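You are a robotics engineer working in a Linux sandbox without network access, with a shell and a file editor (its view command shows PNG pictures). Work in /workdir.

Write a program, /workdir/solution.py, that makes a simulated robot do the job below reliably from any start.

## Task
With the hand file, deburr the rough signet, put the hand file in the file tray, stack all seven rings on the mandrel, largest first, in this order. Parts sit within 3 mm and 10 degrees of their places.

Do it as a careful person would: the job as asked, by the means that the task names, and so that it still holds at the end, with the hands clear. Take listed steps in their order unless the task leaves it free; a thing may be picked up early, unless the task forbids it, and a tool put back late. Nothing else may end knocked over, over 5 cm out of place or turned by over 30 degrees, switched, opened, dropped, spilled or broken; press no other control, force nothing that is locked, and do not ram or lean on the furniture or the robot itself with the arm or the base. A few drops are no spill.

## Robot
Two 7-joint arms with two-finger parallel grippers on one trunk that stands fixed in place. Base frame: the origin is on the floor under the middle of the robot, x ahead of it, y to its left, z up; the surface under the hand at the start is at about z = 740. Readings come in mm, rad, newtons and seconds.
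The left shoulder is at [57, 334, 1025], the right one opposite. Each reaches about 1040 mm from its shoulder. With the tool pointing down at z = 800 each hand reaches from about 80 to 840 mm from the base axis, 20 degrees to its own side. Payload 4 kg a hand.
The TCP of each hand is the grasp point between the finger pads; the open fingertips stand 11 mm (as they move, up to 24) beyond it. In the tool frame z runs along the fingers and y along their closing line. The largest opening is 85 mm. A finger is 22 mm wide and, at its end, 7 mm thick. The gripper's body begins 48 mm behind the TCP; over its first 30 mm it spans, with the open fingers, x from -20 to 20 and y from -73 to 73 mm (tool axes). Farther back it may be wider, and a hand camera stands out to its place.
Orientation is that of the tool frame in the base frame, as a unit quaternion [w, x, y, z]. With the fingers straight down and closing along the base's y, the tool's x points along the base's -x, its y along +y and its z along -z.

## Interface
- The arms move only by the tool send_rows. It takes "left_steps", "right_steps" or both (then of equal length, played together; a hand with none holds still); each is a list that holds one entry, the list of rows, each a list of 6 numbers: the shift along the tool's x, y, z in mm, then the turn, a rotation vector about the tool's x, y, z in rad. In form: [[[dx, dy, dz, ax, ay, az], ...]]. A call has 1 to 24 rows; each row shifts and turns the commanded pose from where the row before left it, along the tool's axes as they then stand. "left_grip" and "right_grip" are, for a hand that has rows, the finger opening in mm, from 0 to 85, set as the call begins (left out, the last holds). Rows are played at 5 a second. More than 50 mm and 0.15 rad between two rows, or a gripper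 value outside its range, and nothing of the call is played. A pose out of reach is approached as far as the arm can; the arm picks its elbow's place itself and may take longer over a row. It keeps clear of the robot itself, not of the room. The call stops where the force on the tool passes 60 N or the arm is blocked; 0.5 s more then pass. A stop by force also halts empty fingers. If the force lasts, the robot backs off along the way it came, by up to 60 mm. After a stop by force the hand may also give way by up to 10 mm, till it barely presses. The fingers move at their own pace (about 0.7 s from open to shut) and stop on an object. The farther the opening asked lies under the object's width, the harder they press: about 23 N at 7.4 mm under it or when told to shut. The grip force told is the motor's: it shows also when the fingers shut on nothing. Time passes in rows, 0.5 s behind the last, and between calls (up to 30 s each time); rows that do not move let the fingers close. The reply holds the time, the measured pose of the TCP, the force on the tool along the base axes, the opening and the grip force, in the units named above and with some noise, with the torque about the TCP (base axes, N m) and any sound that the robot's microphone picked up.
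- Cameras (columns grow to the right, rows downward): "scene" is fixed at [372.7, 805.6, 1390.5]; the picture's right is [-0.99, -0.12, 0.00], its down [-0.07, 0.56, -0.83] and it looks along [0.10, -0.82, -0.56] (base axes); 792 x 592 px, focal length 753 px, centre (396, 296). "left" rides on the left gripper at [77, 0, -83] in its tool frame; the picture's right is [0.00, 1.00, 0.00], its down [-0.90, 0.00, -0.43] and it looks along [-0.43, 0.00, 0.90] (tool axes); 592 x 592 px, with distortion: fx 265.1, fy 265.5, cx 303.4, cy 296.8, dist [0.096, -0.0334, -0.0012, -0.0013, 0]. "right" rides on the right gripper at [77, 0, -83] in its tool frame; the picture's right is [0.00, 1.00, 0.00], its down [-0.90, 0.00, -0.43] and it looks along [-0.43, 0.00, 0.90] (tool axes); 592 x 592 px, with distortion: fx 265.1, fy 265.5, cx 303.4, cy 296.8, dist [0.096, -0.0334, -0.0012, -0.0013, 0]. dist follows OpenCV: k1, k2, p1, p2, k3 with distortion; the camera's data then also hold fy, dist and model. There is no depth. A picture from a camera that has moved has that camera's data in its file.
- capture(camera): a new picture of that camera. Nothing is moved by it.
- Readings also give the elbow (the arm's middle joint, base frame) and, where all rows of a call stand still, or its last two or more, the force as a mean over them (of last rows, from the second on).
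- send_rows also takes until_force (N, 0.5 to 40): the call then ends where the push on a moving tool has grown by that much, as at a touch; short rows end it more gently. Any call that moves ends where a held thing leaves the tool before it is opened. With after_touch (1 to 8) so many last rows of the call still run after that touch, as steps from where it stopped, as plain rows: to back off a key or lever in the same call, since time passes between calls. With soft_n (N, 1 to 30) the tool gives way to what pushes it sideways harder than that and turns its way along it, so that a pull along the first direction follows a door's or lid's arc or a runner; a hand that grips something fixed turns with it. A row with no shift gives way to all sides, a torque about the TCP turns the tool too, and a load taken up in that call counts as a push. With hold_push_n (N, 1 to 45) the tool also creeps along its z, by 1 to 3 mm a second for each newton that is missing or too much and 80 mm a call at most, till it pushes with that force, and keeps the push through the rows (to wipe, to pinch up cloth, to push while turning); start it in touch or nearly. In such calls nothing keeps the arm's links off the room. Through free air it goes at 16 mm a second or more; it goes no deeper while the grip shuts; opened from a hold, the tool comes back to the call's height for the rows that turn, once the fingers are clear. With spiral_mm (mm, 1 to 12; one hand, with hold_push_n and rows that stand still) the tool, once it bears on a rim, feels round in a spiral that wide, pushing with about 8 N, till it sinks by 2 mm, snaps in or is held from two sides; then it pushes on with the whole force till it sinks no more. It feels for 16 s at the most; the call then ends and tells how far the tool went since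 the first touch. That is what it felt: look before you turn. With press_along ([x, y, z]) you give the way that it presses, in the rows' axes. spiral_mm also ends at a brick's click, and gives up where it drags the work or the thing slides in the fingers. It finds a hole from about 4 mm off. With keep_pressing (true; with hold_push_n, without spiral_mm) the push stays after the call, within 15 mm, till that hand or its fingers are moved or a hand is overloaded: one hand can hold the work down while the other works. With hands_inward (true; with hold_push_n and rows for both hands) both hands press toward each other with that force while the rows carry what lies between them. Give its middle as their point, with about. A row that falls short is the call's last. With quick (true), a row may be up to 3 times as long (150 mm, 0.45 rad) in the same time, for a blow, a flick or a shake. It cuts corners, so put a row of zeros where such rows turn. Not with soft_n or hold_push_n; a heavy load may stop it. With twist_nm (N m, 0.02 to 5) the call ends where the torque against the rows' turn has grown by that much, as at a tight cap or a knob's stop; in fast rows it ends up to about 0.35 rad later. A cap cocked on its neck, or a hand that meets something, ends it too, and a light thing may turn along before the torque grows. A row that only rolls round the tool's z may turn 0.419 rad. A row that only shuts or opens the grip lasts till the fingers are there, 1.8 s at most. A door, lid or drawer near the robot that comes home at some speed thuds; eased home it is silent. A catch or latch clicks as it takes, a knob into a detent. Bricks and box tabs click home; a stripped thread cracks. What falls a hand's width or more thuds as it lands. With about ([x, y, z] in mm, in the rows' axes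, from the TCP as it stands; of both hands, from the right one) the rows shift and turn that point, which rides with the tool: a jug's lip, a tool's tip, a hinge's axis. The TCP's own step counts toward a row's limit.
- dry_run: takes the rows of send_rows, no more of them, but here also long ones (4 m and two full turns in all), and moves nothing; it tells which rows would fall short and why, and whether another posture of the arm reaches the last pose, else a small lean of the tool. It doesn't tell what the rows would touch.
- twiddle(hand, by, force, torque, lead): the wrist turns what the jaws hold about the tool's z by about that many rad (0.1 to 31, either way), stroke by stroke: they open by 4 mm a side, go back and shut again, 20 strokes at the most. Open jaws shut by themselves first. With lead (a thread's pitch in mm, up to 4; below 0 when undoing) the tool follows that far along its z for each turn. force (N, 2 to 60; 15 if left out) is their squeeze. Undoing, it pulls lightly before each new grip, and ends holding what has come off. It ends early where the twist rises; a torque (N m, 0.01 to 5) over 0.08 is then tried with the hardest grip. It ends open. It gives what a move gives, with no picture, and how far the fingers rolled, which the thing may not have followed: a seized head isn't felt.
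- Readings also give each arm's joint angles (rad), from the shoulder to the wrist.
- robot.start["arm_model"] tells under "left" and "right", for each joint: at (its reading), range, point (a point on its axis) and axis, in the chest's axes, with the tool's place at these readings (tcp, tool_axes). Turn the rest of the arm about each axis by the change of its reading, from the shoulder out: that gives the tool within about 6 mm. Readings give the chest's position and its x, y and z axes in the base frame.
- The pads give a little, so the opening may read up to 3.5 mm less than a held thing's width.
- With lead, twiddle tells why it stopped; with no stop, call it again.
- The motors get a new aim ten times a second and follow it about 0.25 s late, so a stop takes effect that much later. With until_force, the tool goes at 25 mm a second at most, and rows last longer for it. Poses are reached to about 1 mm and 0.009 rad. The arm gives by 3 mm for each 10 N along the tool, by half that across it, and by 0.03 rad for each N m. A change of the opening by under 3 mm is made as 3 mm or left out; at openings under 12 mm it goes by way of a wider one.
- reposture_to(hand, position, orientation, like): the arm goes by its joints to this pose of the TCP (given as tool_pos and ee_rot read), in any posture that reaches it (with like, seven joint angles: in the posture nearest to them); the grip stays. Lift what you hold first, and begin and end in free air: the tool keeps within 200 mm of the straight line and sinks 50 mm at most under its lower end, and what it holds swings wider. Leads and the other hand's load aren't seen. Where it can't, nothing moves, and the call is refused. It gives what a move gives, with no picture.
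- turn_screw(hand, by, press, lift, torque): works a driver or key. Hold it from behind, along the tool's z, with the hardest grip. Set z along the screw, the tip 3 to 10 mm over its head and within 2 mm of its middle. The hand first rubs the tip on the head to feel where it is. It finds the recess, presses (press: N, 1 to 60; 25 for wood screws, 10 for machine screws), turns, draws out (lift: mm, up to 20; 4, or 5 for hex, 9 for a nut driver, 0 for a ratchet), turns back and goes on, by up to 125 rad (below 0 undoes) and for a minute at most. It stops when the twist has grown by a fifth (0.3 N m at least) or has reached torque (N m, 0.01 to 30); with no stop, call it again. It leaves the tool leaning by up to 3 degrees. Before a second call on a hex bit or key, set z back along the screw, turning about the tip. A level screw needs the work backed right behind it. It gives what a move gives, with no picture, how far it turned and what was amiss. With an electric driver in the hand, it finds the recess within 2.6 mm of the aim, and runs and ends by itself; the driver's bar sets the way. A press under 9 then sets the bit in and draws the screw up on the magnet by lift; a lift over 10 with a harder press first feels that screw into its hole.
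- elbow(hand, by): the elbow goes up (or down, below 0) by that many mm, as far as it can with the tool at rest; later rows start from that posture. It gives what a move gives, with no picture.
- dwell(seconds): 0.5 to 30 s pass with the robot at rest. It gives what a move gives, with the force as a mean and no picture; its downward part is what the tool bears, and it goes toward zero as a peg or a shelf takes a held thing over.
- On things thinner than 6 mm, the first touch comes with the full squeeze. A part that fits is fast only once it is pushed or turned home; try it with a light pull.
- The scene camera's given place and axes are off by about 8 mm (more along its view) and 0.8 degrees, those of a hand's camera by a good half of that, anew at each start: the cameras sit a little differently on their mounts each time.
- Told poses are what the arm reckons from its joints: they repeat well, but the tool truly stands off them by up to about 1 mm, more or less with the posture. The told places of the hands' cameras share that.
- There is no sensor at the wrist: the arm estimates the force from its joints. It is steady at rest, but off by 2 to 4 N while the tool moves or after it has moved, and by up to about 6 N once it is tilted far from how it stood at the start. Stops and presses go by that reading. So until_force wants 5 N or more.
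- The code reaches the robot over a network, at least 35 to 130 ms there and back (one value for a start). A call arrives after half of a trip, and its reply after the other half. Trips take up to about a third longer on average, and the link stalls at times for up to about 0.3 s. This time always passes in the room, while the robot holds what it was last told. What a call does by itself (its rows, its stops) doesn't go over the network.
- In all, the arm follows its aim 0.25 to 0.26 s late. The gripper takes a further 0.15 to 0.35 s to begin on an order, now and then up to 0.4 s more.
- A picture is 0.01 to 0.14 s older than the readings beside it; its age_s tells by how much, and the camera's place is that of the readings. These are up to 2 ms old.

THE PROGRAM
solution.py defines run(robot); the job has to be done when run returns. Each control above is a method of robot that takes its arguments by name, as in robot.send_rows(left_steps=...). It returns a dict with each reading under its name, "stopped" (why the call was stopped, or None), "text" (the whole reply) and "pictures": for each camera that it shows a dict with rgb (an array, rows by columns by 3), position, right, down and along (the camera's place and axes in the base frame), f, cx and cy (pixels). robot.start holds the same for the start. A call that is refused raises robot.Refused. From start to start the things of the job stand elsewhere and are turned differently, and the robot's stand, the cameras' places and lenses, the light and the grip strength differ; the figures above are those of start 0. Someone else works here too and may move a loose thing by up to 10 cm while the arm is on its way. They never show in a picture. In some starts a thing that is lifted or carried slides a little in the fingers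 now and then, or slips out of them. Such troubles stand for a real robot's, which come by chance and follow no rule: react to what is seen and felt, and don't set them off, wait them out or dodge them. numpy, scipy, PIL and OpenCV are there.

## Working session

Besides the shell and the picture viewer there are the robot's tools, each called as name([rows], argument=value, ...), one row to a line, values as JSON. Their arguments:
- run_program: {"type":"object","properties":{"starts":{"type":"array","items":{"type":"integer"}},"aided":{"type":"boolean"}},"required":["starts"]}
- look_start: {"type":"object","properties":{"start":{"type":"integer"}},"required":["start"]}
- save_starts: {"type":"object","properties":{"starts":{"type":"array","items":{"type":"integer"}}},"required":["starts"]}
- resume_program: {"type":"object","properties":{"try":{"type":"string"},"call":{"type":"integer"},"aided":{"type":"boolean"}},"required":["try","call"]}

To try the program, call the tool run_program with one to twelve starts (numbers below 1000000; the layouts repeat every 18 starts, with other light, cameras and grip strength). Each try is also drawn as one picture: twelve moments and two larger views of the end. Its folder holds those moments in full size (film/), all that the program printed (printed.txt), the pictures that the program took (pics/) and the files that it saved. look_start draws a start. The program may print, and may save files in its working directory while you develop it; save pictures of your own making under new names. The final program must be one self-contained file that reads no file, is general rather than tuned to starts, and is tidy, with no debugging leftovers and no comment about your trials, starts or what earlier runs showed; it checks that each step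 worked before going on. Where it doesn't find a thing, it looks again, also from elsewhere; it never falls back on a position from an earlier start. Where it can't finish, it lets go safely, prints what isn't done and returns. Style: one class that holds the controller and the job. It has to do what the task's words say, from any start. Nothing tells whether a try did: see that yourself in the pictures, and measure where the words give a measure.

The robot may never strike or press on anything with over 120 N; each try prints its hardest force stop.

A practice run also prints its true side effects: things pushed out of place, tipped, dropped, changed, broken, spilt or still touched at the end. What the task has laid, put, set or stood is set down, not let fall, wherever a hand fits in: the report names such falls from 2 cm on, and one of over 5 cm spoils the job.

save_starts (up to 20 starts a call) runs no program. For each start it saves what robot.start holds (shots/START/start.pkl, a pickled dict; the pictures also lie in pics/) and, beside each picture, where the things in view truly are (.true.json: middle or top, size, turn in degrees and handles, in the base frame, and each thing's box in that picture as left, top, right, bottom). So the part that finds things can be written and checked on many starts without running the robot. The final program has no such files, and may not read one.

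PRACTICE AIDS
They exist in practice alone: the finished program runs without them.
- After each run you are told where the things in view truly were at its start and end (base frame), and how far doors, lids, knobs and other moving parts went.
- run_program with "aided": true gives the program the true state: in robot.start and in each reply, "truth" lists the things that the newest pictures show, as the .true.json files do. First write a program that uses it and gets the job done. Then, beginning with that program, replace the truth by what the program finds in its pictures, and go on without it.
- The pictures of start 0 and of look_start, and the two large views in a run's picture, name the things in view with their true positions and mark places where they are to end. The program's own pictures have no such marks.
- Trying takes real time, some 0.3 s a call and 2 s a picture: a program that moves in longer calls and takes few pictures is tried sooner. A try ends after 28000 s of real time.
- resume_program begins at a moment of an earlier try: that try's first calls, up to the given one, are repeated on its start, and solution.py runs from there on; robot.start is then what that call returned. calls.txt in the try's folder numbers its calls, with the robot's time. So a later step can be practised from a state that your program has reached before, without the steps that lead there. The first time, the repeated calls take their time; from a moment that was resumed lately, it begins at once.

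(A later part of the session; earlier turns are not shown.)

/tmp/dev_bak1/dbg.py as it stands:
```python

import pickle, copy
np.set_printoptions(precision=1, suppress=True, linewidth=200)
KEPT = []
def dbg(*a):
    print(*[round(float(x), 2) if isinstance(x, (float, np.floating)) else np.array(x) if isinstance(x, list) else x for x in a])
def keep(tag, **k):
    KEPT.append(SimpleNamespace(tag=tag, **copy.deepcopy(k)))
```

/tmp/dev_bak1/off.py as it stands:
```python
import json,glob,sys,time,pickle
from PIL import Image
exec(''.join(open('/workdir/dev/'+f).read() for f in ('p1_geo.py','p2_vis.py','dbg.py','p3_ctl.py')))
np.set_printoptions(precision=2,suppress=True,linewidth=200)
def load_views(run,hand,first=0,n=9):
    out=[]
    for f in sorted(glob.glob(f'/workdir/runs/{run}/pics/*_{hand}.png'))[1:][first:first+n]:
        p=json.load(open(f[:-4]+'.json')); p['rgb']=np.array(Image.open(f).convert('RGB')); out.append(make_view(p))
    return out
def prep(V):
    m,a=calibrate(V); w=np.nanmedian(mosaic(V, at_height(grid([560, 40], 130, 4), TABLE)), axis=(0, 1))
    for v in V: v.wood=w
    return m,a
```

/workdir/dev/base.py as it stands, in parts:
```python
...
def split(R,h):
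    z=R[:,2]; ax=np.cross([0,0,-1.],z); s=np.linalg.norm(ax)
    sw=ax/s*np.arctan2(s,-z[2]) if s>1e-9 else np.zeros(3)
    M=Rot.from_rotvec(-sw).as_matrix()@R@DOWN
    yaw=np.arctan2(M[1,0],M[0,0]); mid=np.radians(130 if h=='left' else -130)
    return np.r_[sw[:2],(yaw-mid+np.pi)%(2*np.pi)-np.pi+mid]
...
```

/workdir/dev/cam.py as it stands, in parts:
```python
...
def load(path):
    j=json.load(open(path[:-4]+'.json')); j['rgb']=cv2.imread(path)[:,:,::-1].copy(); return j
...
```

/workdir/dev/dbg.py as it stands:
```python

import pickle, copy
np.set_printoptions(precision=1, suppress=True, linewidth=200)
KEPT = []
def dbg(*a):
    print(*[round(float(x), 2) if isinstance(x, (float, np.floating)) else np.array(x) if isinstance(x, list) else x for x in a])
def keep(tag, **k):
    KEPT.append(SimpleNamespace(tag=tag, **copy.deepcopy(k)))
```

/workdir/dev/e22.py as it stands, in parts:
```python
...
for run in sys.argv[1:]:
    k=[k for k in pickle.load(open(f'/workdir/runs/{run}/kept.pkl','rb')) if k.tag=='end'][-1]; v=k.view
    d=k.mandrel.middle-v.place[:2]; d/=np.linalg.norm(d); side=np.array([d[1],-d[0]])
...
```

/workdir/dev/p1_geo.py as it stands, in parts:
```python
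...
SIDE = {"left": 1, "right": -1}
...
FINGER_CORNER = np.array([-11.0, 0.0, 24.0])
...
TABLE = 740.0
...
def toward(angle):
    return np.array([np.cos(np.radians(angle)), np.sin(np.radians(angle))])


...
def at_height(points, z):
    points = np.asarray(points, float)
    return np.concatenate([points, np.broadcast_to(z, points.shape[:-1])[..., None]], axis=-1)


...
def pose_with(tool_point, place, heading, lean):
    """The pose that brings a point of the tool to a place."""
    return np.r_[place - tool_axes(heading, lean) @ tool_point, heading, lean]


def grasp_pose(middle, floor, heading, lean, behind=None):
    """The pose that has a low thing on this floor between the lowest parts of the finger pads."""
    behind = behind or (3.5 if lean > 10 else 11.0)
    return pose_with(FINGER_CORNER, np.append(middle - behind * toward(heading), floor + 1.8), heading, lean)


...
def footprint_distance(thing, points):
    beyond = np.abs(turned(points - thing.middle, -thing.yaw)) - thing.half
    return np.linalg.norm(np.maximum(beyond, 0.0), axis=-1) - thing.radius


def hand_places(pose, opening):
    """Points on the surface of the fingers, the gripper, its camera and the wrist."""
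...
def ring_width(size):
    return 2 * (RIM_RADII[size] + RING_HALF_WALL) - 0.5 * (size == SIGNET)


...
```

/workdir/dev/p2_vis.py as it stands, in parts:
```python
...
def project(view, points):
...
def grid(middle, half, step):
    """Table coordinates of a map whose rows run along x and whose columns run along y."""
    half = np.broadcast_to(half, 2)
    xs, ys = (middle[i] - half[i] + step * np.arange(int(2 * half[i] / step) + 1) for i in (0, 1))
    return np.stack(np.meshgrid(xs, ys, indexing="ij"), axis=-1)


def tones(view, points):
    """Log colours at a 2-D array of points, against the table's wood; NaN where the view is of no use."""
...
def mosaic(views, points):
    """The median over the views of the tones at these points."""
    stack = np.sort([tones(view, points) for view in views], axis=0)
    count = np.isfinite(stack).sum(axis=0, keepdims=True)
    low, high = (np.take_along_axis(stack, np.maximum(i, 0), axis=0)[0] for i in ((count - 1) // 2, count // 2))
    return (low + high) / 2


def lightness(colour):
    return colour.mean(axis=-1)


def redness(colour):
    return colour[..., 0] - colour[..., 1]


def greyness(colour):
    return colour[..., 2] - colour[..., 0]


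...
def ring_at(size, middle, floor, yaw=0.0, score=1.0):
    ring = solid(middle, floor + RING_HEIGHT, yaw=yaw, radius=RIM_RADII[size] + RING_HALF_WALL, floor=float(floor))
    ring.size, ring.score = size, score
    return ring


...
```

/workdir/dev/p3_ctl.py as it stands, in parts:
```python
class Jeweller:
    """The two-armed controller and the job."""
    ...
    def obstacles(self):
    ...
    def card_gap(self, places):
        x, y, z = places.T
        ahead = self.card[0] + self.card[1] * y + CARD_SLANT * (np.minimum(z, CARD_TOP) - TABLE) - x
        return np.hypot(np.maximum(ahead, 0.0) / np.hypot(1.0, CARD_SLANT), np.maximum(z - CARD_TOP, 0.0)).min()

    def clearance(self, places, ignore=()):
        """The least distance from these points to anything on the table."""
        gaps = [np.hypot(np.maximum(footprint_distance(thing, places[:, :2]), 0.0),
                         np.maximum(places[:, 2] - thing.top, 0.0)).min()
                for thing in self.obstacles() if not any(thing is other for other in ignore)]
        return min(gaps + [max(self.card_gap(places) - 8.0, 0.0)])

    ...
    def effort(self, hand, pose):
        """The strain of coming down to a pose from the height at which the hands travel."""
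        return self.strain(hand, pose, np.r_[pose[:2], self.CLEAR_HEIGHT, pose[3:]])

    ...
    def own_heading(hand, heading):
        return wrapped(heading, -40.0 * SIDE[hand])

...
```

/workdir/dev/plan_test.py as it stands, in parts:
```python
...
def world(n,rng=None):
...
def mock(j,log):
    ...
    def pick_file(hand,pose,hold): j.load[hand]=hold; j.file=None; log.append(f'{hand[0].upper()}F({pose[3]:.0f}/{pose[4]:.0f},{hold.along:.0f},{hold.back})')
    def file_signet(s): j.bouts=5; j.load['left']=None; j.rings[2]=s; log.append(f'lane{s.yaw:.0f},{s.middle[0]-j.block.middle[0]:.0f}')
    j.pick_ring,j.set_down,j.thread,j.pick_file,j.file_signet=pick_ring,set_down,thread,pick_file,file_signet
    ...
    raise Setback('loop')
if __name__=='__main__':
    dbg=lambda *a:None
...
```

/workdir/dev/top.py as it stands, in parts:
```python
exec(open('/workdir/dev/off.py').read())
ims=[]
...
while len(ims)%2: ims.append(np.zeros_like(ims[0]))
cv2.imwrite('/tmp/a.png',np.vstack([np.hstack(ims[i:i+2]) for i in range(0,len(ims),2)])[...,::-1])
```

run_program(starts=[0,4,9,11], aided=true)

```text
start 0: the program ran to its end; ended at 216 s after 152 calls; force stops 0; side effects: none; picture: runs/033_start0/film.png
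truly, at the start (base frame, mm): hand file middle [629.0, -117.0, 748.0], turned -138.0 degrees; rough signet middle [664.0, 37.0, 745.0], turned 29.0 degrees; file tray top [380.0, 40.0, 744.0], turned -90.0 degrees; filigree ring middle [596.0, 136.0, 745.0], turned 130.0 degrees; filigree ring middle [534.0, 32.0, 745.0], turned -98.0 degrees; filigree ring middle [555.0, 230.0, 745.0], turned 15.0 degrees; plain band middle [557.0, 279.0, 745.0], turned -51.0 degrees; filigree ring middle [601.0, 311.0, 745.0], turned -15.0 degrees; filigree ring middle [608.0, 185.0, 745.0], turned -68.0 degrees; brooch case middle [470.0, 365.0, 754.0], turned -84.0 degrees; file tray middle [380.0, 40.0, 747.0], turned -90.0 degrees; casket lid middle [525.0, -325.0, 756.0], turned -2.0 degrees; tin middle [570.0, 365.0, 752.0], turned -90.0 degrees; teal box lid flap middle [510.0, 439.0, 741.0], turned to 0.0 degrees (shut 90.0, open 0.0)
truly, at the end (base frame, mm): 
truly, parts that move: teal box lid flap turns from 90 (shut) to 0 (open) degrees: 0 at the start, 0 to 0 on the way, 0 at the end; teal box right lid wing turns from 90 (shut) to 0 (open) degrees: 0 at the start, 0 to 0 on the way, 0 at the end; teal box lid turns from 90 (shut) to 0 (open) degrees: 0 at the start, 0 to 0 on the way, 0 at the end; teal box right back ear turns from 90 (shut) to 0 (open) degrees: 0 at the start, 0 to 0 on the way, 0 at the end; teal box left lid wing turns from 90 (shut) to 0 (open) degrees: 0 at the start, 0 to 0 on the way, 0 at the end
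................................................................................................................................................................................................................................................................................................................................................................................................................................................................................................................................................................................................................................................................................................................................................................................................................................................................................................................................................................................................................................................................................................................................................................................................................................................................................................................................................................................................................................................................................................................................................................................................................................................................................................................................................................................................................................................................................................................................................................................................................................................................................................................................................................................................................................................................................................................................................................................................................................................................................................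...................................................................................................

start 4: the program ran to its end; ended at 233 s after 161 calls; force stops 0; side effects: none; picture: runs/033_start4/film.png
truly, at the start (base frame, mm): hand file middle [484.0, -176.0, 748.0], turned -7.0 degrees; rough signet middle [458.0, 32.0, 745.0], turned 52.0 degrees; file tray top [376.0, 34.0, 744.0], turned 94.0 degrees; filigree ring middle [611.0, 195.0, 745.0], turned -19.0 degrees; filigree ring middle [566.0, 35.0, 745.0], turned -155.0 degrees; filigree ring middle [653.0, 18.0, 745.0], turned 36.0 degrees; plain band middle [616.0, -127.0, 745.0], turned 4.0 degrees; filigree ring middle [684.0, 94.0, 745.0], turned -90.0 degrees; filigree ring middle [623.0, 83.0, 745.0], turned -53.0 degrees; brooch case middle [470.0, 265.0, 754.0], turned -84.0 degrees; tin middle [570.0, 265.0, 752.0], turned -90.0 degrees; teal box lid flap middle [510.0, 339.0, 741.0], turned to 0.0 degrees (shut 90.0, open 0.0); teal box lid middle [510.0, 440.0, 741.0], turned to 0.0 degrees (shut 90.0, open 0.0); file tray middle [376.0, 34.0, 747.0], turned 94.0 degrees; teal box right lid wing middle [391.0, 437.0, 741.0], turned to 0.0 degrees (shut 90.0, open 0.0); teal box left lid wing middle [630.0, 437.0, 741.0], turned to 0.0 degrees (shut 90.0, open 0.0)
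truly, at the end (base frame, mm): 
truly, parts that move: teal box lid flap turns from 90 (shut) to 0 (open) degrees: 0 at the start, 0 to 0 on the way, 0 at the end; teal box lid turns from 90 (shut) to 0 (open) degrees: 0 at the start, 0 to 0 on the way, 0 at the end; teal box right lid wing turns from 90 (shut) to 0 (open) degrees: 0 at the start, 0 to 0 on the way, 0 at the end; teal box left lid wing turns from 90 (shut) to 0 (open) degrees: 0 at the start, 0 to 0 on the way, 0 at the end; teal box right back ear turns from 90 (shut) to 0 (open) degrees: 0 at the start, 0 to 0 on the way, 0 at the end; teal box back wall turns from 90 (shut) to 0 (open) degrees: -0 at the start, -0 to -0 on the way, -0 at the end; teal box right side turns from 90 (shut) to 0 (open) degrees: 0 at the start, 0 to 0 on the way, 0 at the end; teal box left back ear turns from 90 (shut) to 0 (open) degrees: 0 at the start, 0 to 0 on the way, 0 at the end
....................................................................................................................................................................................................................................................................................................................................................................................................................................................................................................................................................................................................................................................................................................................................................................................................................................................................................................................................................................................................................................................................................................................................................................................................................................................................................................................................................................................................................................................................................................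...............................................................................................................................................................................................................................................................................................................................................................................................................................................................................................................................................................................................................................................................................................................................................................................................................................................................................................................................................................................................................................................................................................

start 9: the program ran to its end; ended at 221 s after 162 calls; force stops 0; side effects: none; picture: runs/033_start9/film.png
truly, at the start (base frame, mm): hand file middle [636.0, -61.0, 748.0], turned 149.0 degrees; rough signet middle [597.0, 234.0, 745.0], turned 140.0 degrees; file tray top [480.0, 40.0, 744.0], turned -90.0 degrees; filigree ring middle [544.0, 239.0, 745.0], turned -82.0 degrees; filigree ring middle [732.0, 119.0, 745.0], turned 87.0 degrees; filigree ring middle [754.0, 164.0, 745.0], turned -37.0 degrees; plain band middle [737.0, 263.0, 745.0], turned -143.0 degrees; filigree ring middle [557.0, 159.0, 745.0], turned 25.0 degrees; filigree ring middle [651.0, 259.0, 745.0], turned -121.0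 degrees; brooch case middle [570.0, 365.0, 754.0], turned -84.0 degrees; tin middle [670.0, 365.0, 752.0], turned -90.0 degrees; teal box lid flap middle [610.0, 439.0, 741.0], turned to 0.0 degrees (shut 90.0, open 0.0); file tray middle [480.0, 40.0, 747.0], turned -90.0 degrees; teal box right lid wing middle [491.0, 537.0, 741.0], turned to 0.0 degrees (shut 90.0, open 0.0); teal box lid middle [610.0, 540.0, 741.0], turned to 0.0 degrees (shut 90.0, open 0.0)
truly, at the end (base frame, mm): hand file middle [636.0, -61.0, 748.0], turned 149.0 degrees; rough signet middle [708.0, 114.0, 745.0], turned 37.0 degrees; file tray top [480.0, 40.0, 744.0], turned -90.0 degrees; filigree ring middle [634.0, 127.0, 745.0], turned -84.0 degrees; filigree ring middle [766.0, 99.0, 745.0], turned 103.0 degrees; filigree ring middle [736.0, 138.0, 751.0], turned -82.0 degrees; plain band middle [721.0, 200.0, 745.0], turned 6.0 degrees; filigree ring middle [599.0, 125.0, 745.0], turned 37.0 degrees; filigree ring middle [595.0, 331.0, 749.0], turned -176.0 degrees; file tray middle [480.0, 40.0, 747.0], turned -90.0 degrees; leaflet middle [953.0, 94.0, 873.0], turned -92.0 degrees; teal box right lid wing middle [491.0, 537.0, 741.0], turned to 0.0 degrees (shut 90.0, open 0.0); casket lid middle [625.0, -325.0, 756.0], turned -2.0 degrees; brooch case middle [570.0, 365.0, 754.0], turned -84.0 degrees; teal box lid flap middle [610.0, 439.0, 741.0], turned to 0.0 degrees (shut 90.0, open 0.0); tin middle [670.0, 365.0, 752.0], turned -90.0 degrees
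truly, parts that move: teal box lid flap turns from 90 (shut) to 0 (open) degrees: 0 at the start, 0 to 0 on the way, 0 at the end; teal box right lid wing turns from 90 (shut) to 0 (open) degrees: 0 at the start, 0 to 0 on the way, 0 at the end; teal box lid turns from 90 (shut) to 0 (open) degrees: 0 at the start, 0 to 0 on the way, 0 at the end; teal box right back ear turns from 90 (shut) to 0 (open) degrees: 0 at the start, 0 to 0 on the way, 0 at the end; teal box left lid wing turns from 90 (shut) to 0 (open) degrees: 0 at the start, 0 to 0 on the way, 0 at the end; teal box back wall turns from 90 (shut) to 0 (open) degrees: -0 at the start, -0 to -0 on the way, -0 at the end
..........................................................................................................................................................................................................................................................................................................................................................................................................................................................................................................................................................................................................................................................................................................................................................................................................................................................................................................................................................................................................................................................................................................................................................................................................................................................................................................................................................................................................................................................................................................................................................................................................................................................................................................................................................................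.........................................................................................................................................................................................................................................................................................................................................................................................................................................................................................................................................................................................................................................................................................................................................................................................................................

start 11: the program ran to its end; ended at 245 s after 166 calls; force stops 0; side effects: none; picture: runs/033_start11/film.png
truly, at the start (base frame, mm): hand file middle [710.0, -284.0, 748.0], turned -64.0 degrees; rough signet middle [652.0, -56.0, 745.0], turned -73.0 degrees; file tray top [430.0, -160.0, 744.0], turned -90.0 degrees; filigree ring middle [534.0, 0.0, 745.0], turned 143.0 degrees; filigree ring middle [731.0, -96.0, 745.0], turned -110.0 degrees; filigree ring middle [622.0, -205.0, 745.0], turned 146.0 degrees; plain band middle [743.0, -6.0, 745.0], turned 25.0 degrees; filigree ring middle [733.0, 93.0, 745.0], turned -149.0 degrees; filigree ring middle [588.0, -263.0, 745.0], turned 109.0 degrees; file tray middle [430.0, -160.0, 747.0], turned -90.0 degrees; casket lid middle [575.0, -525.0, 756.0], turned -2.0 degrees; brooch case middle [520.0, 165.0, 754.0], turned -84.0 degrees
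truly, at the end (base frame, mm): 
truly, parts that move: teal box right back ear turns from 90 (shut) to 0 (open) degrees: 0 at the start, 0 to 0 on the way, 0 at the end; teal box right side turns from 90 (shut) to 0 (open) degrees: 0 at the start, 0 to 0 on the way, 0 at the end; teal box right lid wing turns from 90 (shut) to 0 (open) degrees: 0 at the start, 0 to 0 on the way, 0 at the end; teal box back wall turns from 90 (shut) to 0 (open) degrees: -0 at the start, -0 to -0 on the way, -0 at the end; teal box lid turns from 90 (shut) to 0 (open) degrees: 0 at the start, 0 to 0 on the way, 0 at the end; teal box lid flap turns from 90 (shut) to 0 (open) degrees: 0 at the start, 0 to 0 on the way, 0 at the end; teal box left lid wing turns from 90 (shut) to 0 (open) degrees: 0 at the start, 0 to 0 on the way, 0 at the end; teal box left back ear turns from 90 (shut) to 0 (open) degrees: 0 at the start, 0 to 0 on the way, 0 at the end
....................................................................................................................................................................................................................................................................................................................................................................................................................................................................................................................................................................................................................................................................................................................................................................................................................................................................................................................................................................................................................................................................................................................................................................................................................................................................................................................................................................................................................................................................................................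...............................................................................................................................................................................................................................................................................................................................................................................................................................................................................................................................................................................................................................................................................................................................................................................................................................................................................................................................................................................................................................................................................................
```

```bash
cd /workdir && for n in 0 4 9 11; do echo "== $n"; grep -E 'dropped|true|^rings|^   [a-z]' runs/033_start$n/printed.txt | awk '/dropped/{f=1} f' | cut -c1-170; done
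```

```text
== 0
dropped 0 [593.3 143.  854.3 -69.9  33.2] [ 8.  82.9]
   drop
dropped 1 [562.4  54.1 912.8 -47.8  33. ] [-22.9  -6. ]
   drop
   min() iterable argument is empty
dropped 3 [568.5 151.6 837.3 -72.3  32.9] [-16.8  91.5]
   drop
dropped 4 [572.8 149.1 838.3 -73.   33. ] [-12.5  89. ]
   drop
dropped 5 [583.2  67.5 911.8 -75.   33. ] [-2.1  7.4]
   drop
dropped 6 [588.3  91.7 911.4 -71.9  32.8] [ 3.  31.6]
   drop
rings 0:0.98@510,129 1:0.98@534,20 2:0.98@664,37 4:0.88@562,190
== 4
dropped 0 [591.7  54.4 836.9 -69.4  33. ] [ 6.8 95. ]
   drop
dropped 1 [577.3  -8.6 911.4 -76.6  33. ] [-7.6 32. ]
   drop
dropped 2 [505.4  -3.9 879.7  60.5  33.3] [-79.4  36.8]
   drop
dropped 3 [649.3  25.8 874.5 -70.   33. ] [64.4 66.4]
   drop
dropped 4 [590.5 -70.4 911.5  73.7  32.5] [  5.7 -29.7]
   drop
dropped 5 [615.5  10.9 911.8 -70.   32.7] [30.6 51.5]
   drop
   a ring is no longer as it was seen
rings 0:0.99@659,123 2:0.98@519,33 3:0.96@711,-40 6:0.97@621,90
== 9
dropped 0 [631.7 133.5 799.4 -72.9  33. ] [-54.6  73.8]
   drop
dropped 1 [728.6 123.7 910.7 -50.1  32.9] [42.3 64. ]
   drop
dropped 2 [644.1 139.5 910.1 -59.6  32.8] [-42.2  79.8]
   drop
dropped 3 [736.5 148.1 869.3 -47.3  33. ] [50.2 88.4]
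   drop
dropped 4 [704.1 152.5 911.2 -60.   32.7] [17.8 92.8]
   drop
dropped 5 [599.4 132.9 833.  -71.4  32.9] [-86.9  73.2]
   drop
dropped 6 [668.3 151.5 910.9 -64.2  32.6] [-18.   91.8]
   drop
   true [24. 23. 11.] [ 21.7  54.4 745. ] 0 37.0
   true [27. 27. 11.] [-52.3  67.4 745. ] 0 -84.0
   true [26. 25. 11.] [ 79.7  39.4 745. ] 180 103.0
   true [23. 22. 11.] [ 49.7  78.4 751. ] 90 -82.0
   true [21. 20. 10.] [ 34.7 140.4 745. ] 180 6.0
   true [20. 19. 11.] [-87.3  65.4 745. ] 0 37.0
   true [18. 18. 10.] [-91.3 271.4 749. ] 90 -176.0
rings 0:0.99@635,126 1:0.96@767,98 2:0.99@708,113 4:0.97@722,199 5:0.99@600,124
== 11
dropped 0 [599.7 -85.4 912.7 -76.5  33. ] [-35.6  54.2]
   drop
dropped 1 [726.7 -90.4 909.5 -50.   32.6] [91.4 49.2]
   drop
dropped 2 [645.  -76.9 911.3 -72.1  33. ] [ 9.7 62.7]
   drop
dropped 3 [ 632.7 -146.7  910.9   75.1   32.9] [-2.7 -7.2]
   drop
dropped 4 [686.  -79.3 911.9  62.7  33. ] [50.6 60.2]
   drop
dropped 5 [ 632.8 -132.6  911.6  -75.1   33.1] [-2.5  7. ]
   drop
dropped 6 [ 604.1 -219.6  837.5   65.5   32.8] [-31.3 -80.1]
   drop
rings 0:0.97@597,-176 1:0.98@688,-119 2:0.97@634,-59 4:0.94@656,-94 6:0.85@601,-216
```

```bash
cd /workdir && cat > dev/top2.py <<'EOF'
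exec(open('/workdir/dev/off.py').read())
def kept_surveys(run): return [k for k in pickle.load(open(f'/workdir/runs/{run}/kept.pkl','rb')) if k.tag=='survey']
def state_of(k):
    j=Jeweller(SimpleNamespace(start={})); vars(j).update(k.state); return j
def rgb(c): return np.clip(np.exp(np.nan_to_num(c)+np.array([5.2,5.0,4.7])),0,255).astype(np.uint8)
if __name__=='__main__':
    ims=[]
    for run in sys.argv[1:]:
        k=kept_surveys(run)[-1]; j=state_of(k)
        P=grid(j.mandrel.middle+[-20,60],[190,260],0.7); im=rgb(mosaic(k.views,at_height(P,751.)))[::-1,::-1].copy()
        cv2.putText(im,run,(4,14),0,0.5,(0,255,0),1); ims.append(im)
    while len(ims)%2: ims.append(np.zeros_like(ims[0]))
    cv2.imwrite('/tmp/a.png',np.vstack([np.hstack(ims[i:i+2]) for i in range(0,len(ims),2)])[...,::-1])
EOF
python dev/top2.py 033_start0 033_start4 033_start9 033_start11; grep -c true runs/033_start*/printed.txt
```

```text
runs/033_start0/printed.txt:7
runs/033_start11/printed.txt:7
runs/033_start4/printed.txt:7
runs/033_start9/printed.txt:14
```

View /tmp/a.png

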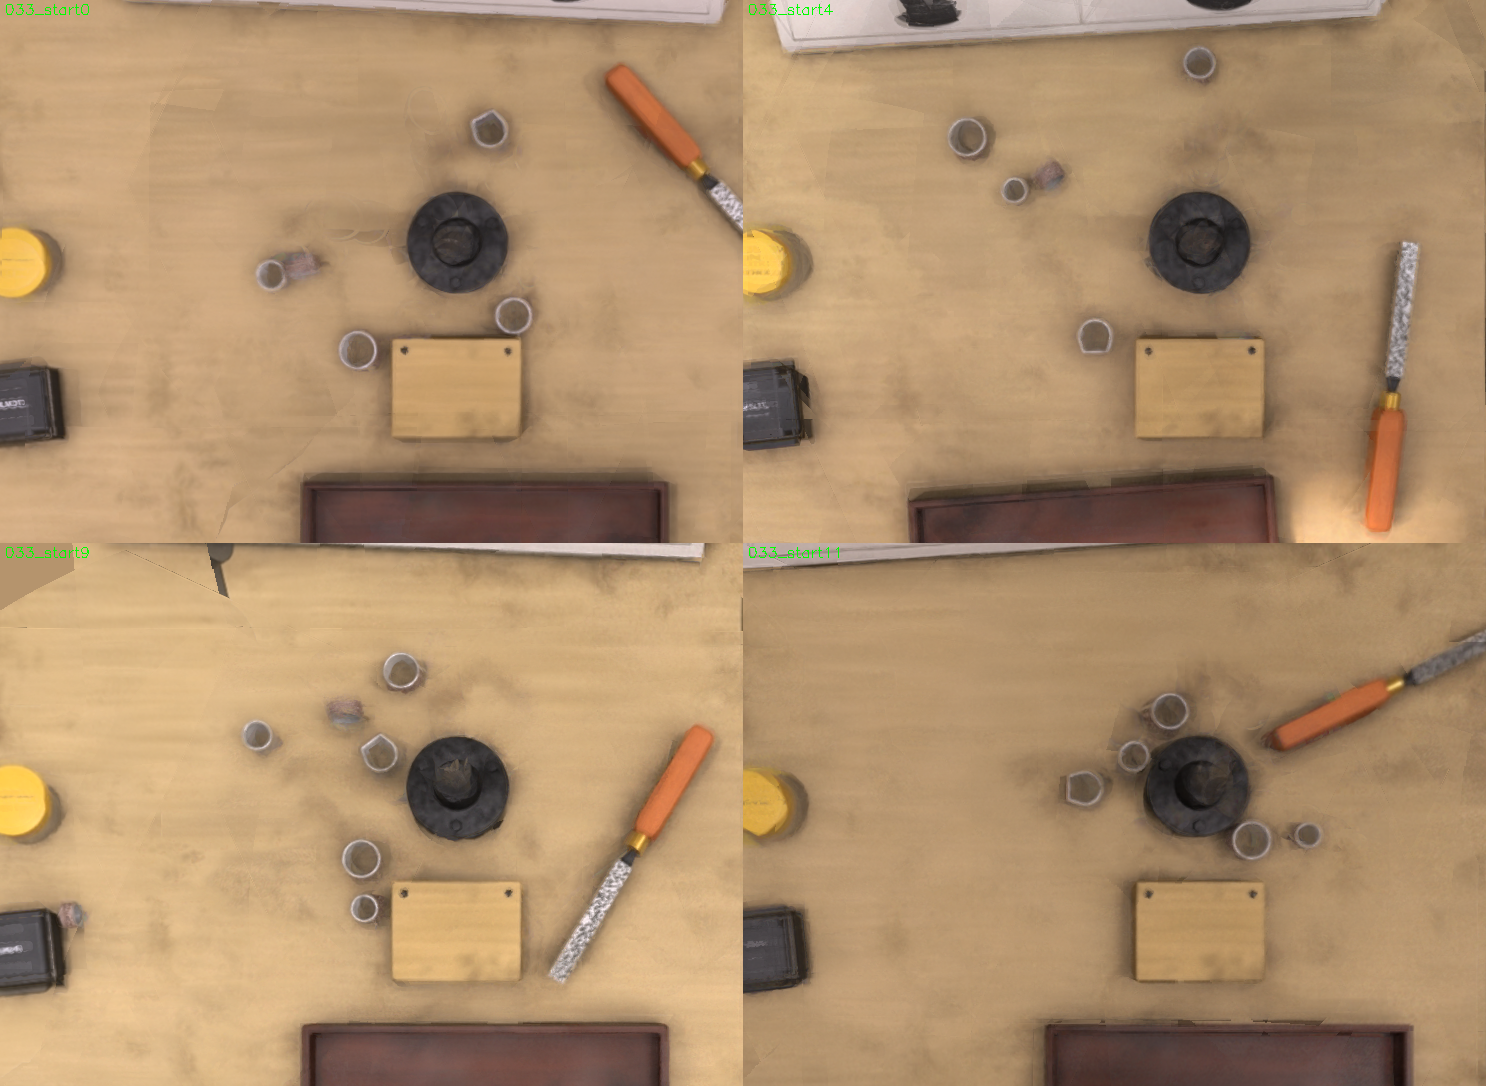

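```bash
cd /workdir && cat > /tmp/w.py <<'EOF'
exec(open('/workdir/dev/top2.py').read().split("if __name__")[0])
ims=[]
for run in ['033_start0','033_start4','033_start11']:
    k=kept_surveys(run)[-1]; j=state_of(k)
    P=grid([560,0],[400,640],1.6); im=rgb(mosaic(k.views,at_height(P,751.)))[::-1,::-1].copy()
    best=[]
    for v in k.views:
        p=project(v,np.array([[*j.mandrel.middle,750],[*j.mandrel.middle,865]]))
        if (p>40).all() and (p<550).all() and p[:,1].max()<400: best.append((np.linalg.norm(p[0]-p[1]),v,p.mean(0).astype(int)))
    best.sort(key=lambda b:-b[0]); crops=[]
    for _,v,c in best[:2]:
        crops.append(cv2.resize(cv2.getRectSubPix(v.rgb,(125,125),(float(c[0]),float(c[1]))),(250,250),interpolation=cv2.INTER_CUBIC))
    col=np.zeros((im.shape[0],250,3),np.uint8); col[:500]=np.vstack(crops)
    ims.append(np.hstack([im,col]))
cv2.imwrite('/tmp/a.png',np.vstack(ims)[...,::-1])
EOF
python /tmp/w.py
```

```text
(no output)
```

View /tmp/a.png

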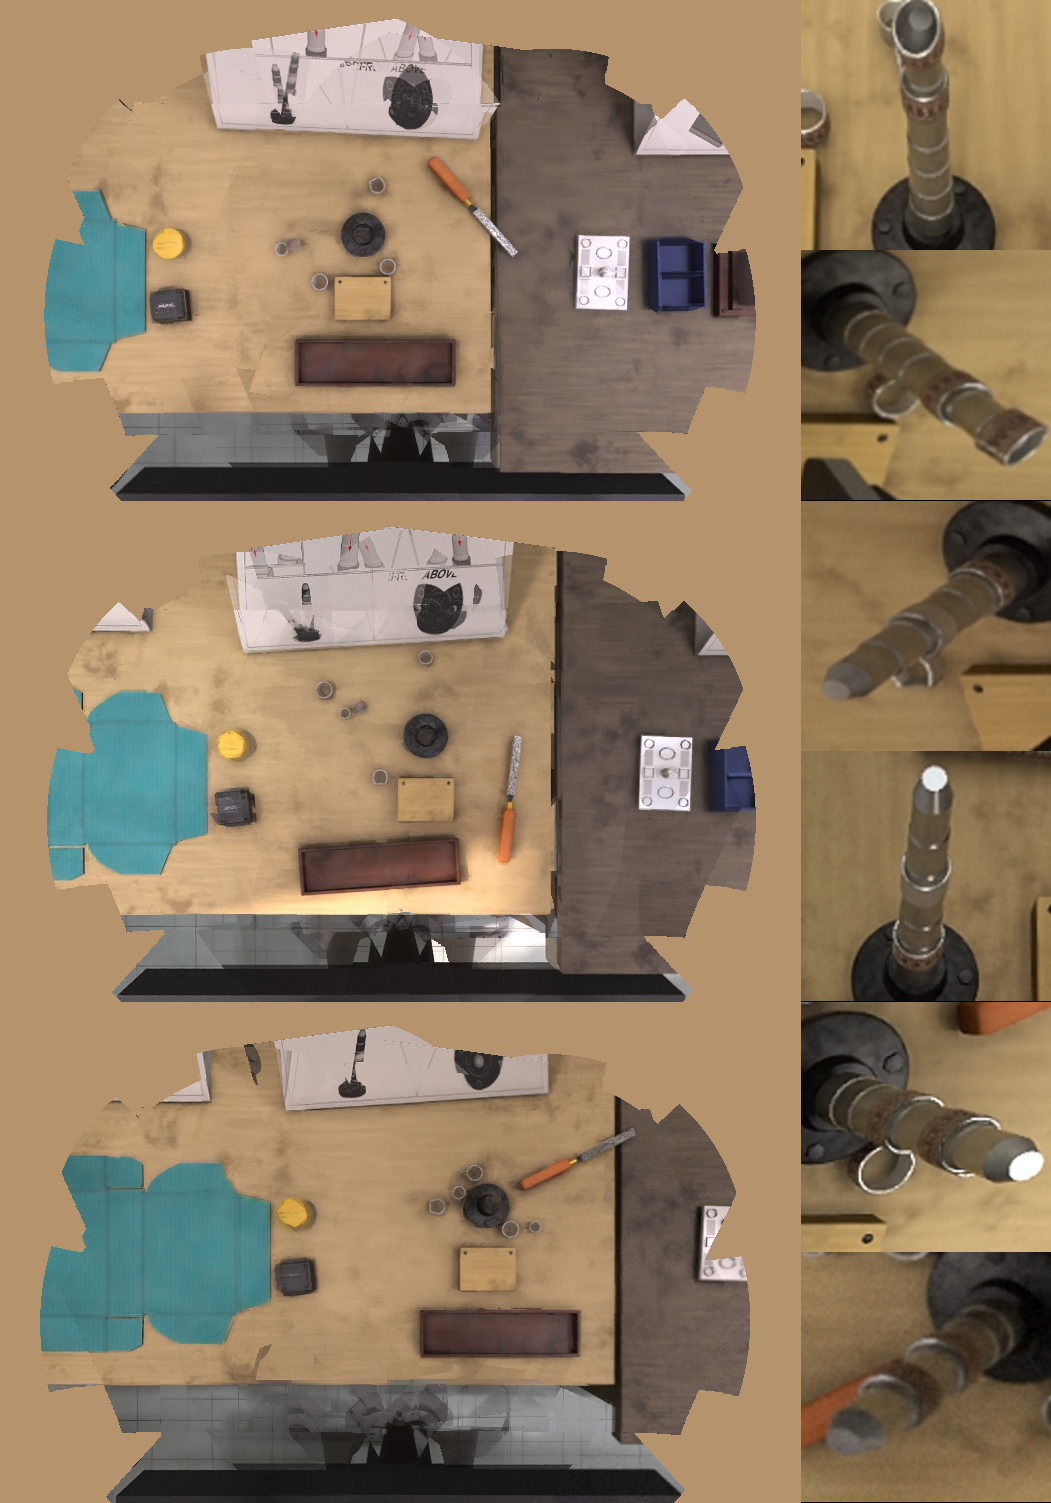

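```bash
cd /workdir && cat > /tmp/w.py <<'EOF'
exec(open('/workdir/dev/top2.py').read().split("if __name__")[0])
rows=[]
for run,p in [('033_start0',[569,169]),('033_start4',[632,66]),('033_start9',[736,138]),('033_start9',[595,331])]:
    k=kept_surveys(run)[-1]; crops=[]
    for v in k.views:
        q=np.array([[*p,751.]])
        if np.isfinite(tones(v,q[None])).all():
            c=project(v,q)[0]; crops.append(cv2.resize(cv2.getRectSubPix(v.rgb,(44,44),(float(c[0]),float(c[1]))),(132,132),interpolation=cv2.INTER_CUBIC))
    print(run,len(crops))
    crops=(crops+[np.zeros((132,132,3),np.uint8)]*11)[:11]; rows.append(np.hstack(crops))
cv2.imwrite('/tmp/a.png',np.vstack(rows)[...,::-1])
EOF
python /tmp/w.py
```

```text
033_start0 12
033_start4 12
033_start9 9
033_start9 3
```

View /tmp/a.png

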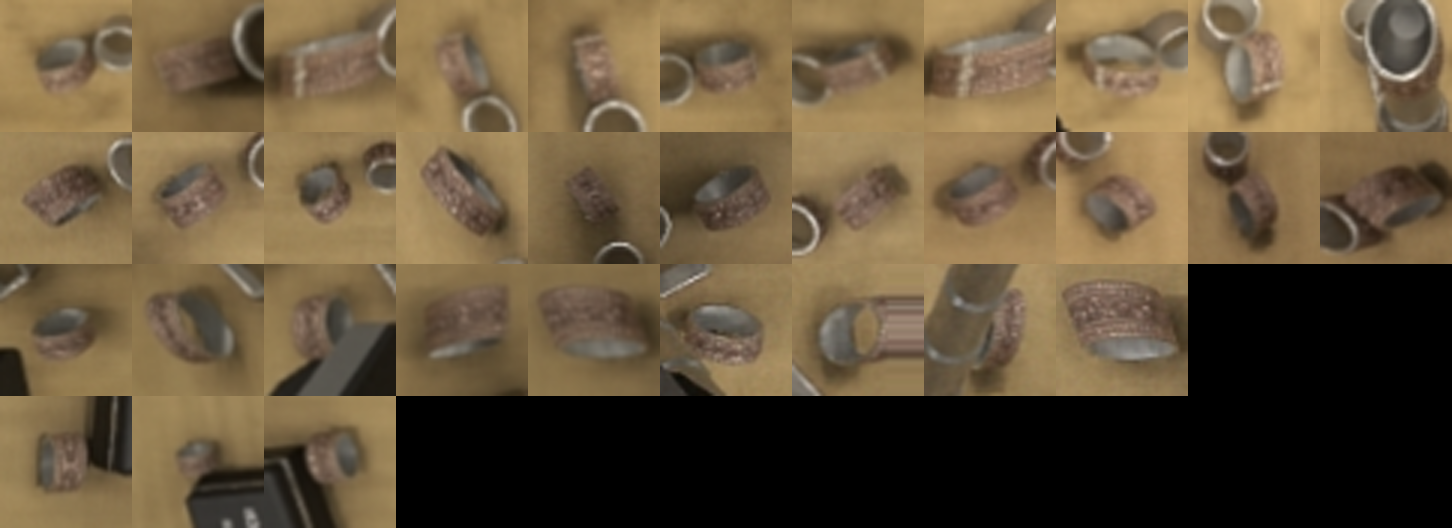

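```bash
cd /workdir && sed -i 's/j.bouts=5;/j.strokes=99; j.burr_shows=False;/' dev/plan_test.py && cat > dev/mc1.py <<'EOF'
exec(open('/workdir/dev/plan_test.py').read().split("if __name__")[0])
dbg=lambda *a:None
rng=np.random.default_rng(0); res=[]
def best(j,ring,play,behinds,leans,step=10):
    b=-1
    for h in np.arange(0,360,step):
        for lean in leans:
            for be in (behinds if lean==0 else [None]):
                p=grasp_pose(ring.middle,ring.floor,h,lean,be)
                if min(j.effort(hd,grasp_pose(ring.middle,ring.floor,j.own_heading(hd,h),lean,be)) for hd in SIDE)==np.inf: continue
                b=max(b,j.clearance(hand_places(p,ring_width(ring.size)+play),[ring]))
                if b>3: return b
    return b
W={n:world(n) for n in (0,2,9,11)}
for i in range(250):
    j=W[rng.choice(list(W))]; j.rings={}; j.file=None; k=int(rng.integers(7))
    while 1:
        p=j.mandrel.middle+rng.normal(0,55,2); r=ring_at(k,p,TABLE)
        c=min(footprint_distance(t,p) for t in j.obstacles()+[j.tray])-r.radius
        if 0<c<6 and j.card_gap(np.array([[*p,TABLE]]))>30: break
    row=[best(j,r,9,[None],(0,12,22,33)),best(j,r,9,[11,5],(0,12,22,33)),best(j,r,5,[11,5],(0,12,22,33))]
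    res.append(row)
    if row[1]<1.5: print(k,p-j.mandrel.middle,np.array(row))
res=np.array(res); print((res<1.5).mean(0))
EOF
time python dev/mc1.py
```

```text
6 [43.  14.5] [0. 0. 0.]
1 [51.4  2.7] [0.3 0.3 0.3]
0 [ 42.2 -33.6] [0.2 0.2 0.2]
5 [46.4 -5.6] [0.  1.3 1.3]
3 [47.4  6.4] [0. 0. 0.]
5 [44.  17.4] [0.  0.2 0.2]
4 [ 36.2 -30.9] [0.7 0.7 0.9]
6 [39.4 30.3] [0. 0. 0.]
3 [41.3 21.1] [0.  1.1 1.1]
1 [52.9  0.1] [0. 0. 0.]
0 [50.5 17.5] [0.5 0.5 0.5]
4 [43.  18.3] [0.  1.2 1.2]
2 [41.3 24.2] [0. 0. 0.]
6 [37.  32.8] [0. 0. 0.]
4 [44.2 16.9] [0. 0. 0.]
5 [ 35.8 -34.4] [0. 0. 0.]
5 [ 25.4 -40.1] [0. 0. 0.]
5 [ 43.2 -16.8] [0. 0. 0.]
2 [44.3 16.1] [0. 0. 0.]
6 [35.5 29.4] [0. 0. 0.]
0 [47.3 22. ] [1.2 1.3 1.3]
5 [32.7 33.4] [0. 0. 0.]
0 [52.7 -8.5] [0.4 0.4 0.4]
3 [47.3 17.7] [0.5 0.5 0.5]
1 [47.8 -9.6] [0.2 0.2 0.2]
2 [33.9 33.4] [0. 0. 0.]
2 [44.5 20.2] [0. 0. 0.]
2 [49.7  9.2] [0.4 0.4 0.4]
4 [ 45.5 -13.8] [0. 0. 0.]
[0.2 0.1 0.1]
real	1m16.170s
user	1m16.201s
sys	0m0.050s
```

```bash
cd /workdir && python - <<'EOF'
p='dev/p1_geo.py'
s=open(p).read()
s=s.replace('''    behind = behind or (3.5 if lean > 10 else 11.0)
    return pose_with(FINGER_CORNER, np.append(middle - behind * toward(heading), floor + 1.8), heading, lean)
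''','''    sign, behind = np.copysign(1.0, lean), behind or (4.0 if lean < 0 else 3.5 if lean else 11.0)
    corner = np.append(middle - sign * behind * toward(heading), floor + 1.8)
    return pose_with(FINGER_CORNER * [sign, 1, 1], corner, heading, lean)
''')
open(p,'w').write(s)
p='dev/mc1.py'
s=open(p).read()
s=s.replace("row=[best(j,r,9,[None],(0,12,22,33)),best(j,r,9,[11,5],(0,12,22,33)),best(j,r,5,[11,5],(0,12,22,33))]","row=[best(j,r,9,[None],(0,12,22,33,-12)),best(j,r,9,[None],(0,12,22,33,-12,-4,4)),best(j,r,9,[None],(0,12,22,33,-12,-4,4,-20))]").replace("print((res<1.5).mean(0))","print((res<1.5).sum(0))")
open(p,'w').write(s)
EOF
time python dev/mc1.py
```

```text
3 [49.7  5.2] [0.9 0.9 0.9]
6 [43.  14.5] [0. 0. 0.]
4 [ 37.3 -27.5] [0. 0. 0.]
0 [ 42.2 -33.6] [1.4 1.4 1.4]
5 [46.4 -5.6] [0. 0. 0.]
3 [47.4  6.4] [0. 0. 0.]
5 [44.  17.4] [0. 0. 0.]
4 [ 36.2 -30.9] [0.7 0.7 0.7]
6 [39.4 30.3] [0.3 0.3 0.3]
4 [38.8 28.3] [0. 0. 0.]
3 [41.3 21.1] [0. 0. 0.]
5 [44.4 19.6] [0.2 0.2 0.2]
4 [43.  18.3] [0. 0. 0.]
2 [ 46.2 -19.5] [0.5 0.5 0.5]
2 [41.3 24.2] [0. 0. 0.]
6 [37.  32.8] [0. 0. 0.]
4 [44.2 16.9] [0. 0. 0.]
5 [ 48.1 -15. ] [0.8 0.8 0.8]
4 [41.4 20.6] [0. 0. 0.]
5 [ 35.8 -34.4] [0. 0. 0.]
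5 [ 25.4 -40.1] [0. 0. 0.]
5 [ 43.2 -16.8] [0. 0. 0.]
2 [44.3 16.1] [0. 0. 0.]
6 [35.5 29.4] [0. 0. 0.]
0 [47.3 22. ] [1.2 1.2 1.2]
5 [ 47.2 -12.6] [1.1 1.1 1.1]
5 [32.7 33.4] [0. 0. 0.]
3 [47.3 17.7] [0.5 0.5 0.5]
4 [46.9 -4.5] [0.  0.3 0.3]
1 [47.8 -9.6] [0.2 0.2 0.2]
2 [33.9 33.4] [0. 0. 0.]
2 [44.5 20.2] [0. 0. 0.]
2 [49.7  9.2] [0.4 0.4 0.4]
4 [ 45.5 -13.8] [0. 0. 0.]
[34 34 34]
real	1m36.461s
user	1m36.552s
sys	0m0.048s
```

```bash
cd /workdir && python - <<'EOF'
p='dev/mc1.py'
s=open(p).read()
s=s.replace("(behinds if lean==0 else [None])","(behinds if abs(lean)<13 else [None])")
s=s.replace("row=[best(j,r,9,[None],(0,12,22,33,-12)),best(j,r,9,[None],(0,12,22,33,-12,-4,4)),best(j,r,9,[None],(0,12,22,33,-12,-4,4,-20))]","row=[best(j,r,9,[4,11,18],(0,12,22,33)),best(j,r,9,[4,11,18],(0,12,22,33,-12)),best(j,r,9,[4,11,18],(0,12,22,33,-12,-6))]").replace("print(k,p-j.mandrel.middle,","print(k,j.mandrel.middle,j.card,p-j.mandrel.middle,")
open(p,'w').write(s)
EOF
time python dev/mc1.py
```

```text
6 [585. -90.] [698.   0.] [43.  14.5] [0.1 0.1 0.1]
0 [685.  60.] [795.   0.] [ 42.2 -33.6] [0.4 1.4 1.4]
3 [685.  60.] [795.   0.] [47.4  6.4] [0. 0. 0.]
5 [ 635. -140.] [778.   0.] [44.  17.4] [0.7 0.7 0.7]
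6 [685.  60.] [795.   0.] [39.4 30.3] [0.  0.3 0.3]
2 [585.  60.] [719.1   0. ] [ 46.2 -19.5] [1.2 1.2 1.2]
2 [585. -90.] [698.   0.] [41.3 24.2] [0.1 0.1 1.3]
6 [685.  60.] [795.   0.] [37.  32.8] [0. 0. 0.]
4 [685.  60.] [795.   0.] [44.2 16.9] [0. 0. 0.]
5 [ 635. -140.] [778.   0.] [ 48.1 -15. ] [1. 1. 1.]
5 [685.  60.] [795.   0.] [ 35.8 -34.4] [0. 0. 0.]
5 [685.  60.] [795.   0.] [ 25.4 -40.1] [0. 0. 0.]
5 [585.  60.] [719.1   0. ] [ 43.2 -16.8] [0.6 0.6 0.6]
2 [ 635. -140.] [778.   0.] [44.3 16.1] [0. 0. 0.]
6 [ 635. -140.] [778.   0.] [35.5 29.4] [1. 1. 1.]
0 [585. -90.] [698.   0.] [47.3 22. ] [1.2 1.2 1.5]
5 [685.  60.] [795.   0.] [32.7 33.4] [0. 0. 0.]
3 [ 635. -140.] [778.   0.] [47.3 17.7] [0.5 0.5 0.5]
1 [685.  60.] [795.   0.] [47.8 -9.6] [0. 0. 0.]
2 [685.  60.] [795.   0.] [33.9 33.4] [0. 0. 0.]
2 [685.  60.] [795.   0.] [44.5 20.2] [0. 0. 0.]
2 [ 635. -140.] [778.   0.] [49.7  9.2] [0.5 0.5 0.5]
4 [685.  60.] [795.   0.] [ 45.5 -13.8] [0. 0. 0.]
[24 23 22]
real	2m5.415s
user	2m5.554s
sys	0m0.032s
```

```bash
cd /workdir && python - <<'EOF'
p='dev/p1_geo.py'
s=open(p).read()
s=s.replace('''def grasp_pose(middle, floor, heading, lean, behind=None):''','''def grasp_pose(middle, floor, heading, lean, behind=3.5):''')
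s=s.replace('''    sign, behind = np.copysign(1.0, lean), behind or (4.0 if lean < 0 else 3.5 if lean else 11.0)
    corner = np.append(middle - sign * behind * toward(heading), floor + 1.8)
    return pose_with(FINGER_CORNER * [sign, 1, 1], corner, heading, lean)
''','''    return pose_with(FINGER_CORNER, np.append(middle - behind * toward(heading), floor + 1.8), heading, lean)
''')
open(p,'w').write(s)
EOF
cat > dev/stray.py <<'EOF'
def oddness(colour, ground):
    """From 0 to 1, how unlike the ground these tones are; a shadow on it does not count."""
    change = colour - ground
    hue = np.hypot(greyness(change) + redness(change), redness(change))
    return np.clip(np.maximum(hue / 0.3, lightness(change) / 0.4), 0.0, 1.0)
EOF
cat > /tmp/w.py <<'EOF'
exec(open('/workdir/dev/top2.py').read().split("if __name__")[0]); exec(open('/workdir/dev/stray.py').read())
from scipy.ndimage import median_filter
ims=[]
for run in ['033_start0','033_start4','033_start9']:
    k=kept_surveys(run)[-1]; j=state_of(k)
    P=grid(j.mandrel.middle+[-20,20],[190,330],1.0); c=np.nan_to_num(mosaic(k.views,at_height(P,751.)))
    g=cv2.resize(median_filter(c[::4,::4],(13,13,1)),c.shape[1::-1])
    o=oddness(c,g)
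    ims.append(np.hstack([rgb(c)[::-1,::-1],np.repeat((o*255).astype(np.uint8)[::-1,::-1,None],3,2)]))
cv2.imwrite('/tmp/a.png',np.vstack(ims)[...,::-1])
EOF
python /tmp/w.py
```

```text
(no output)
```

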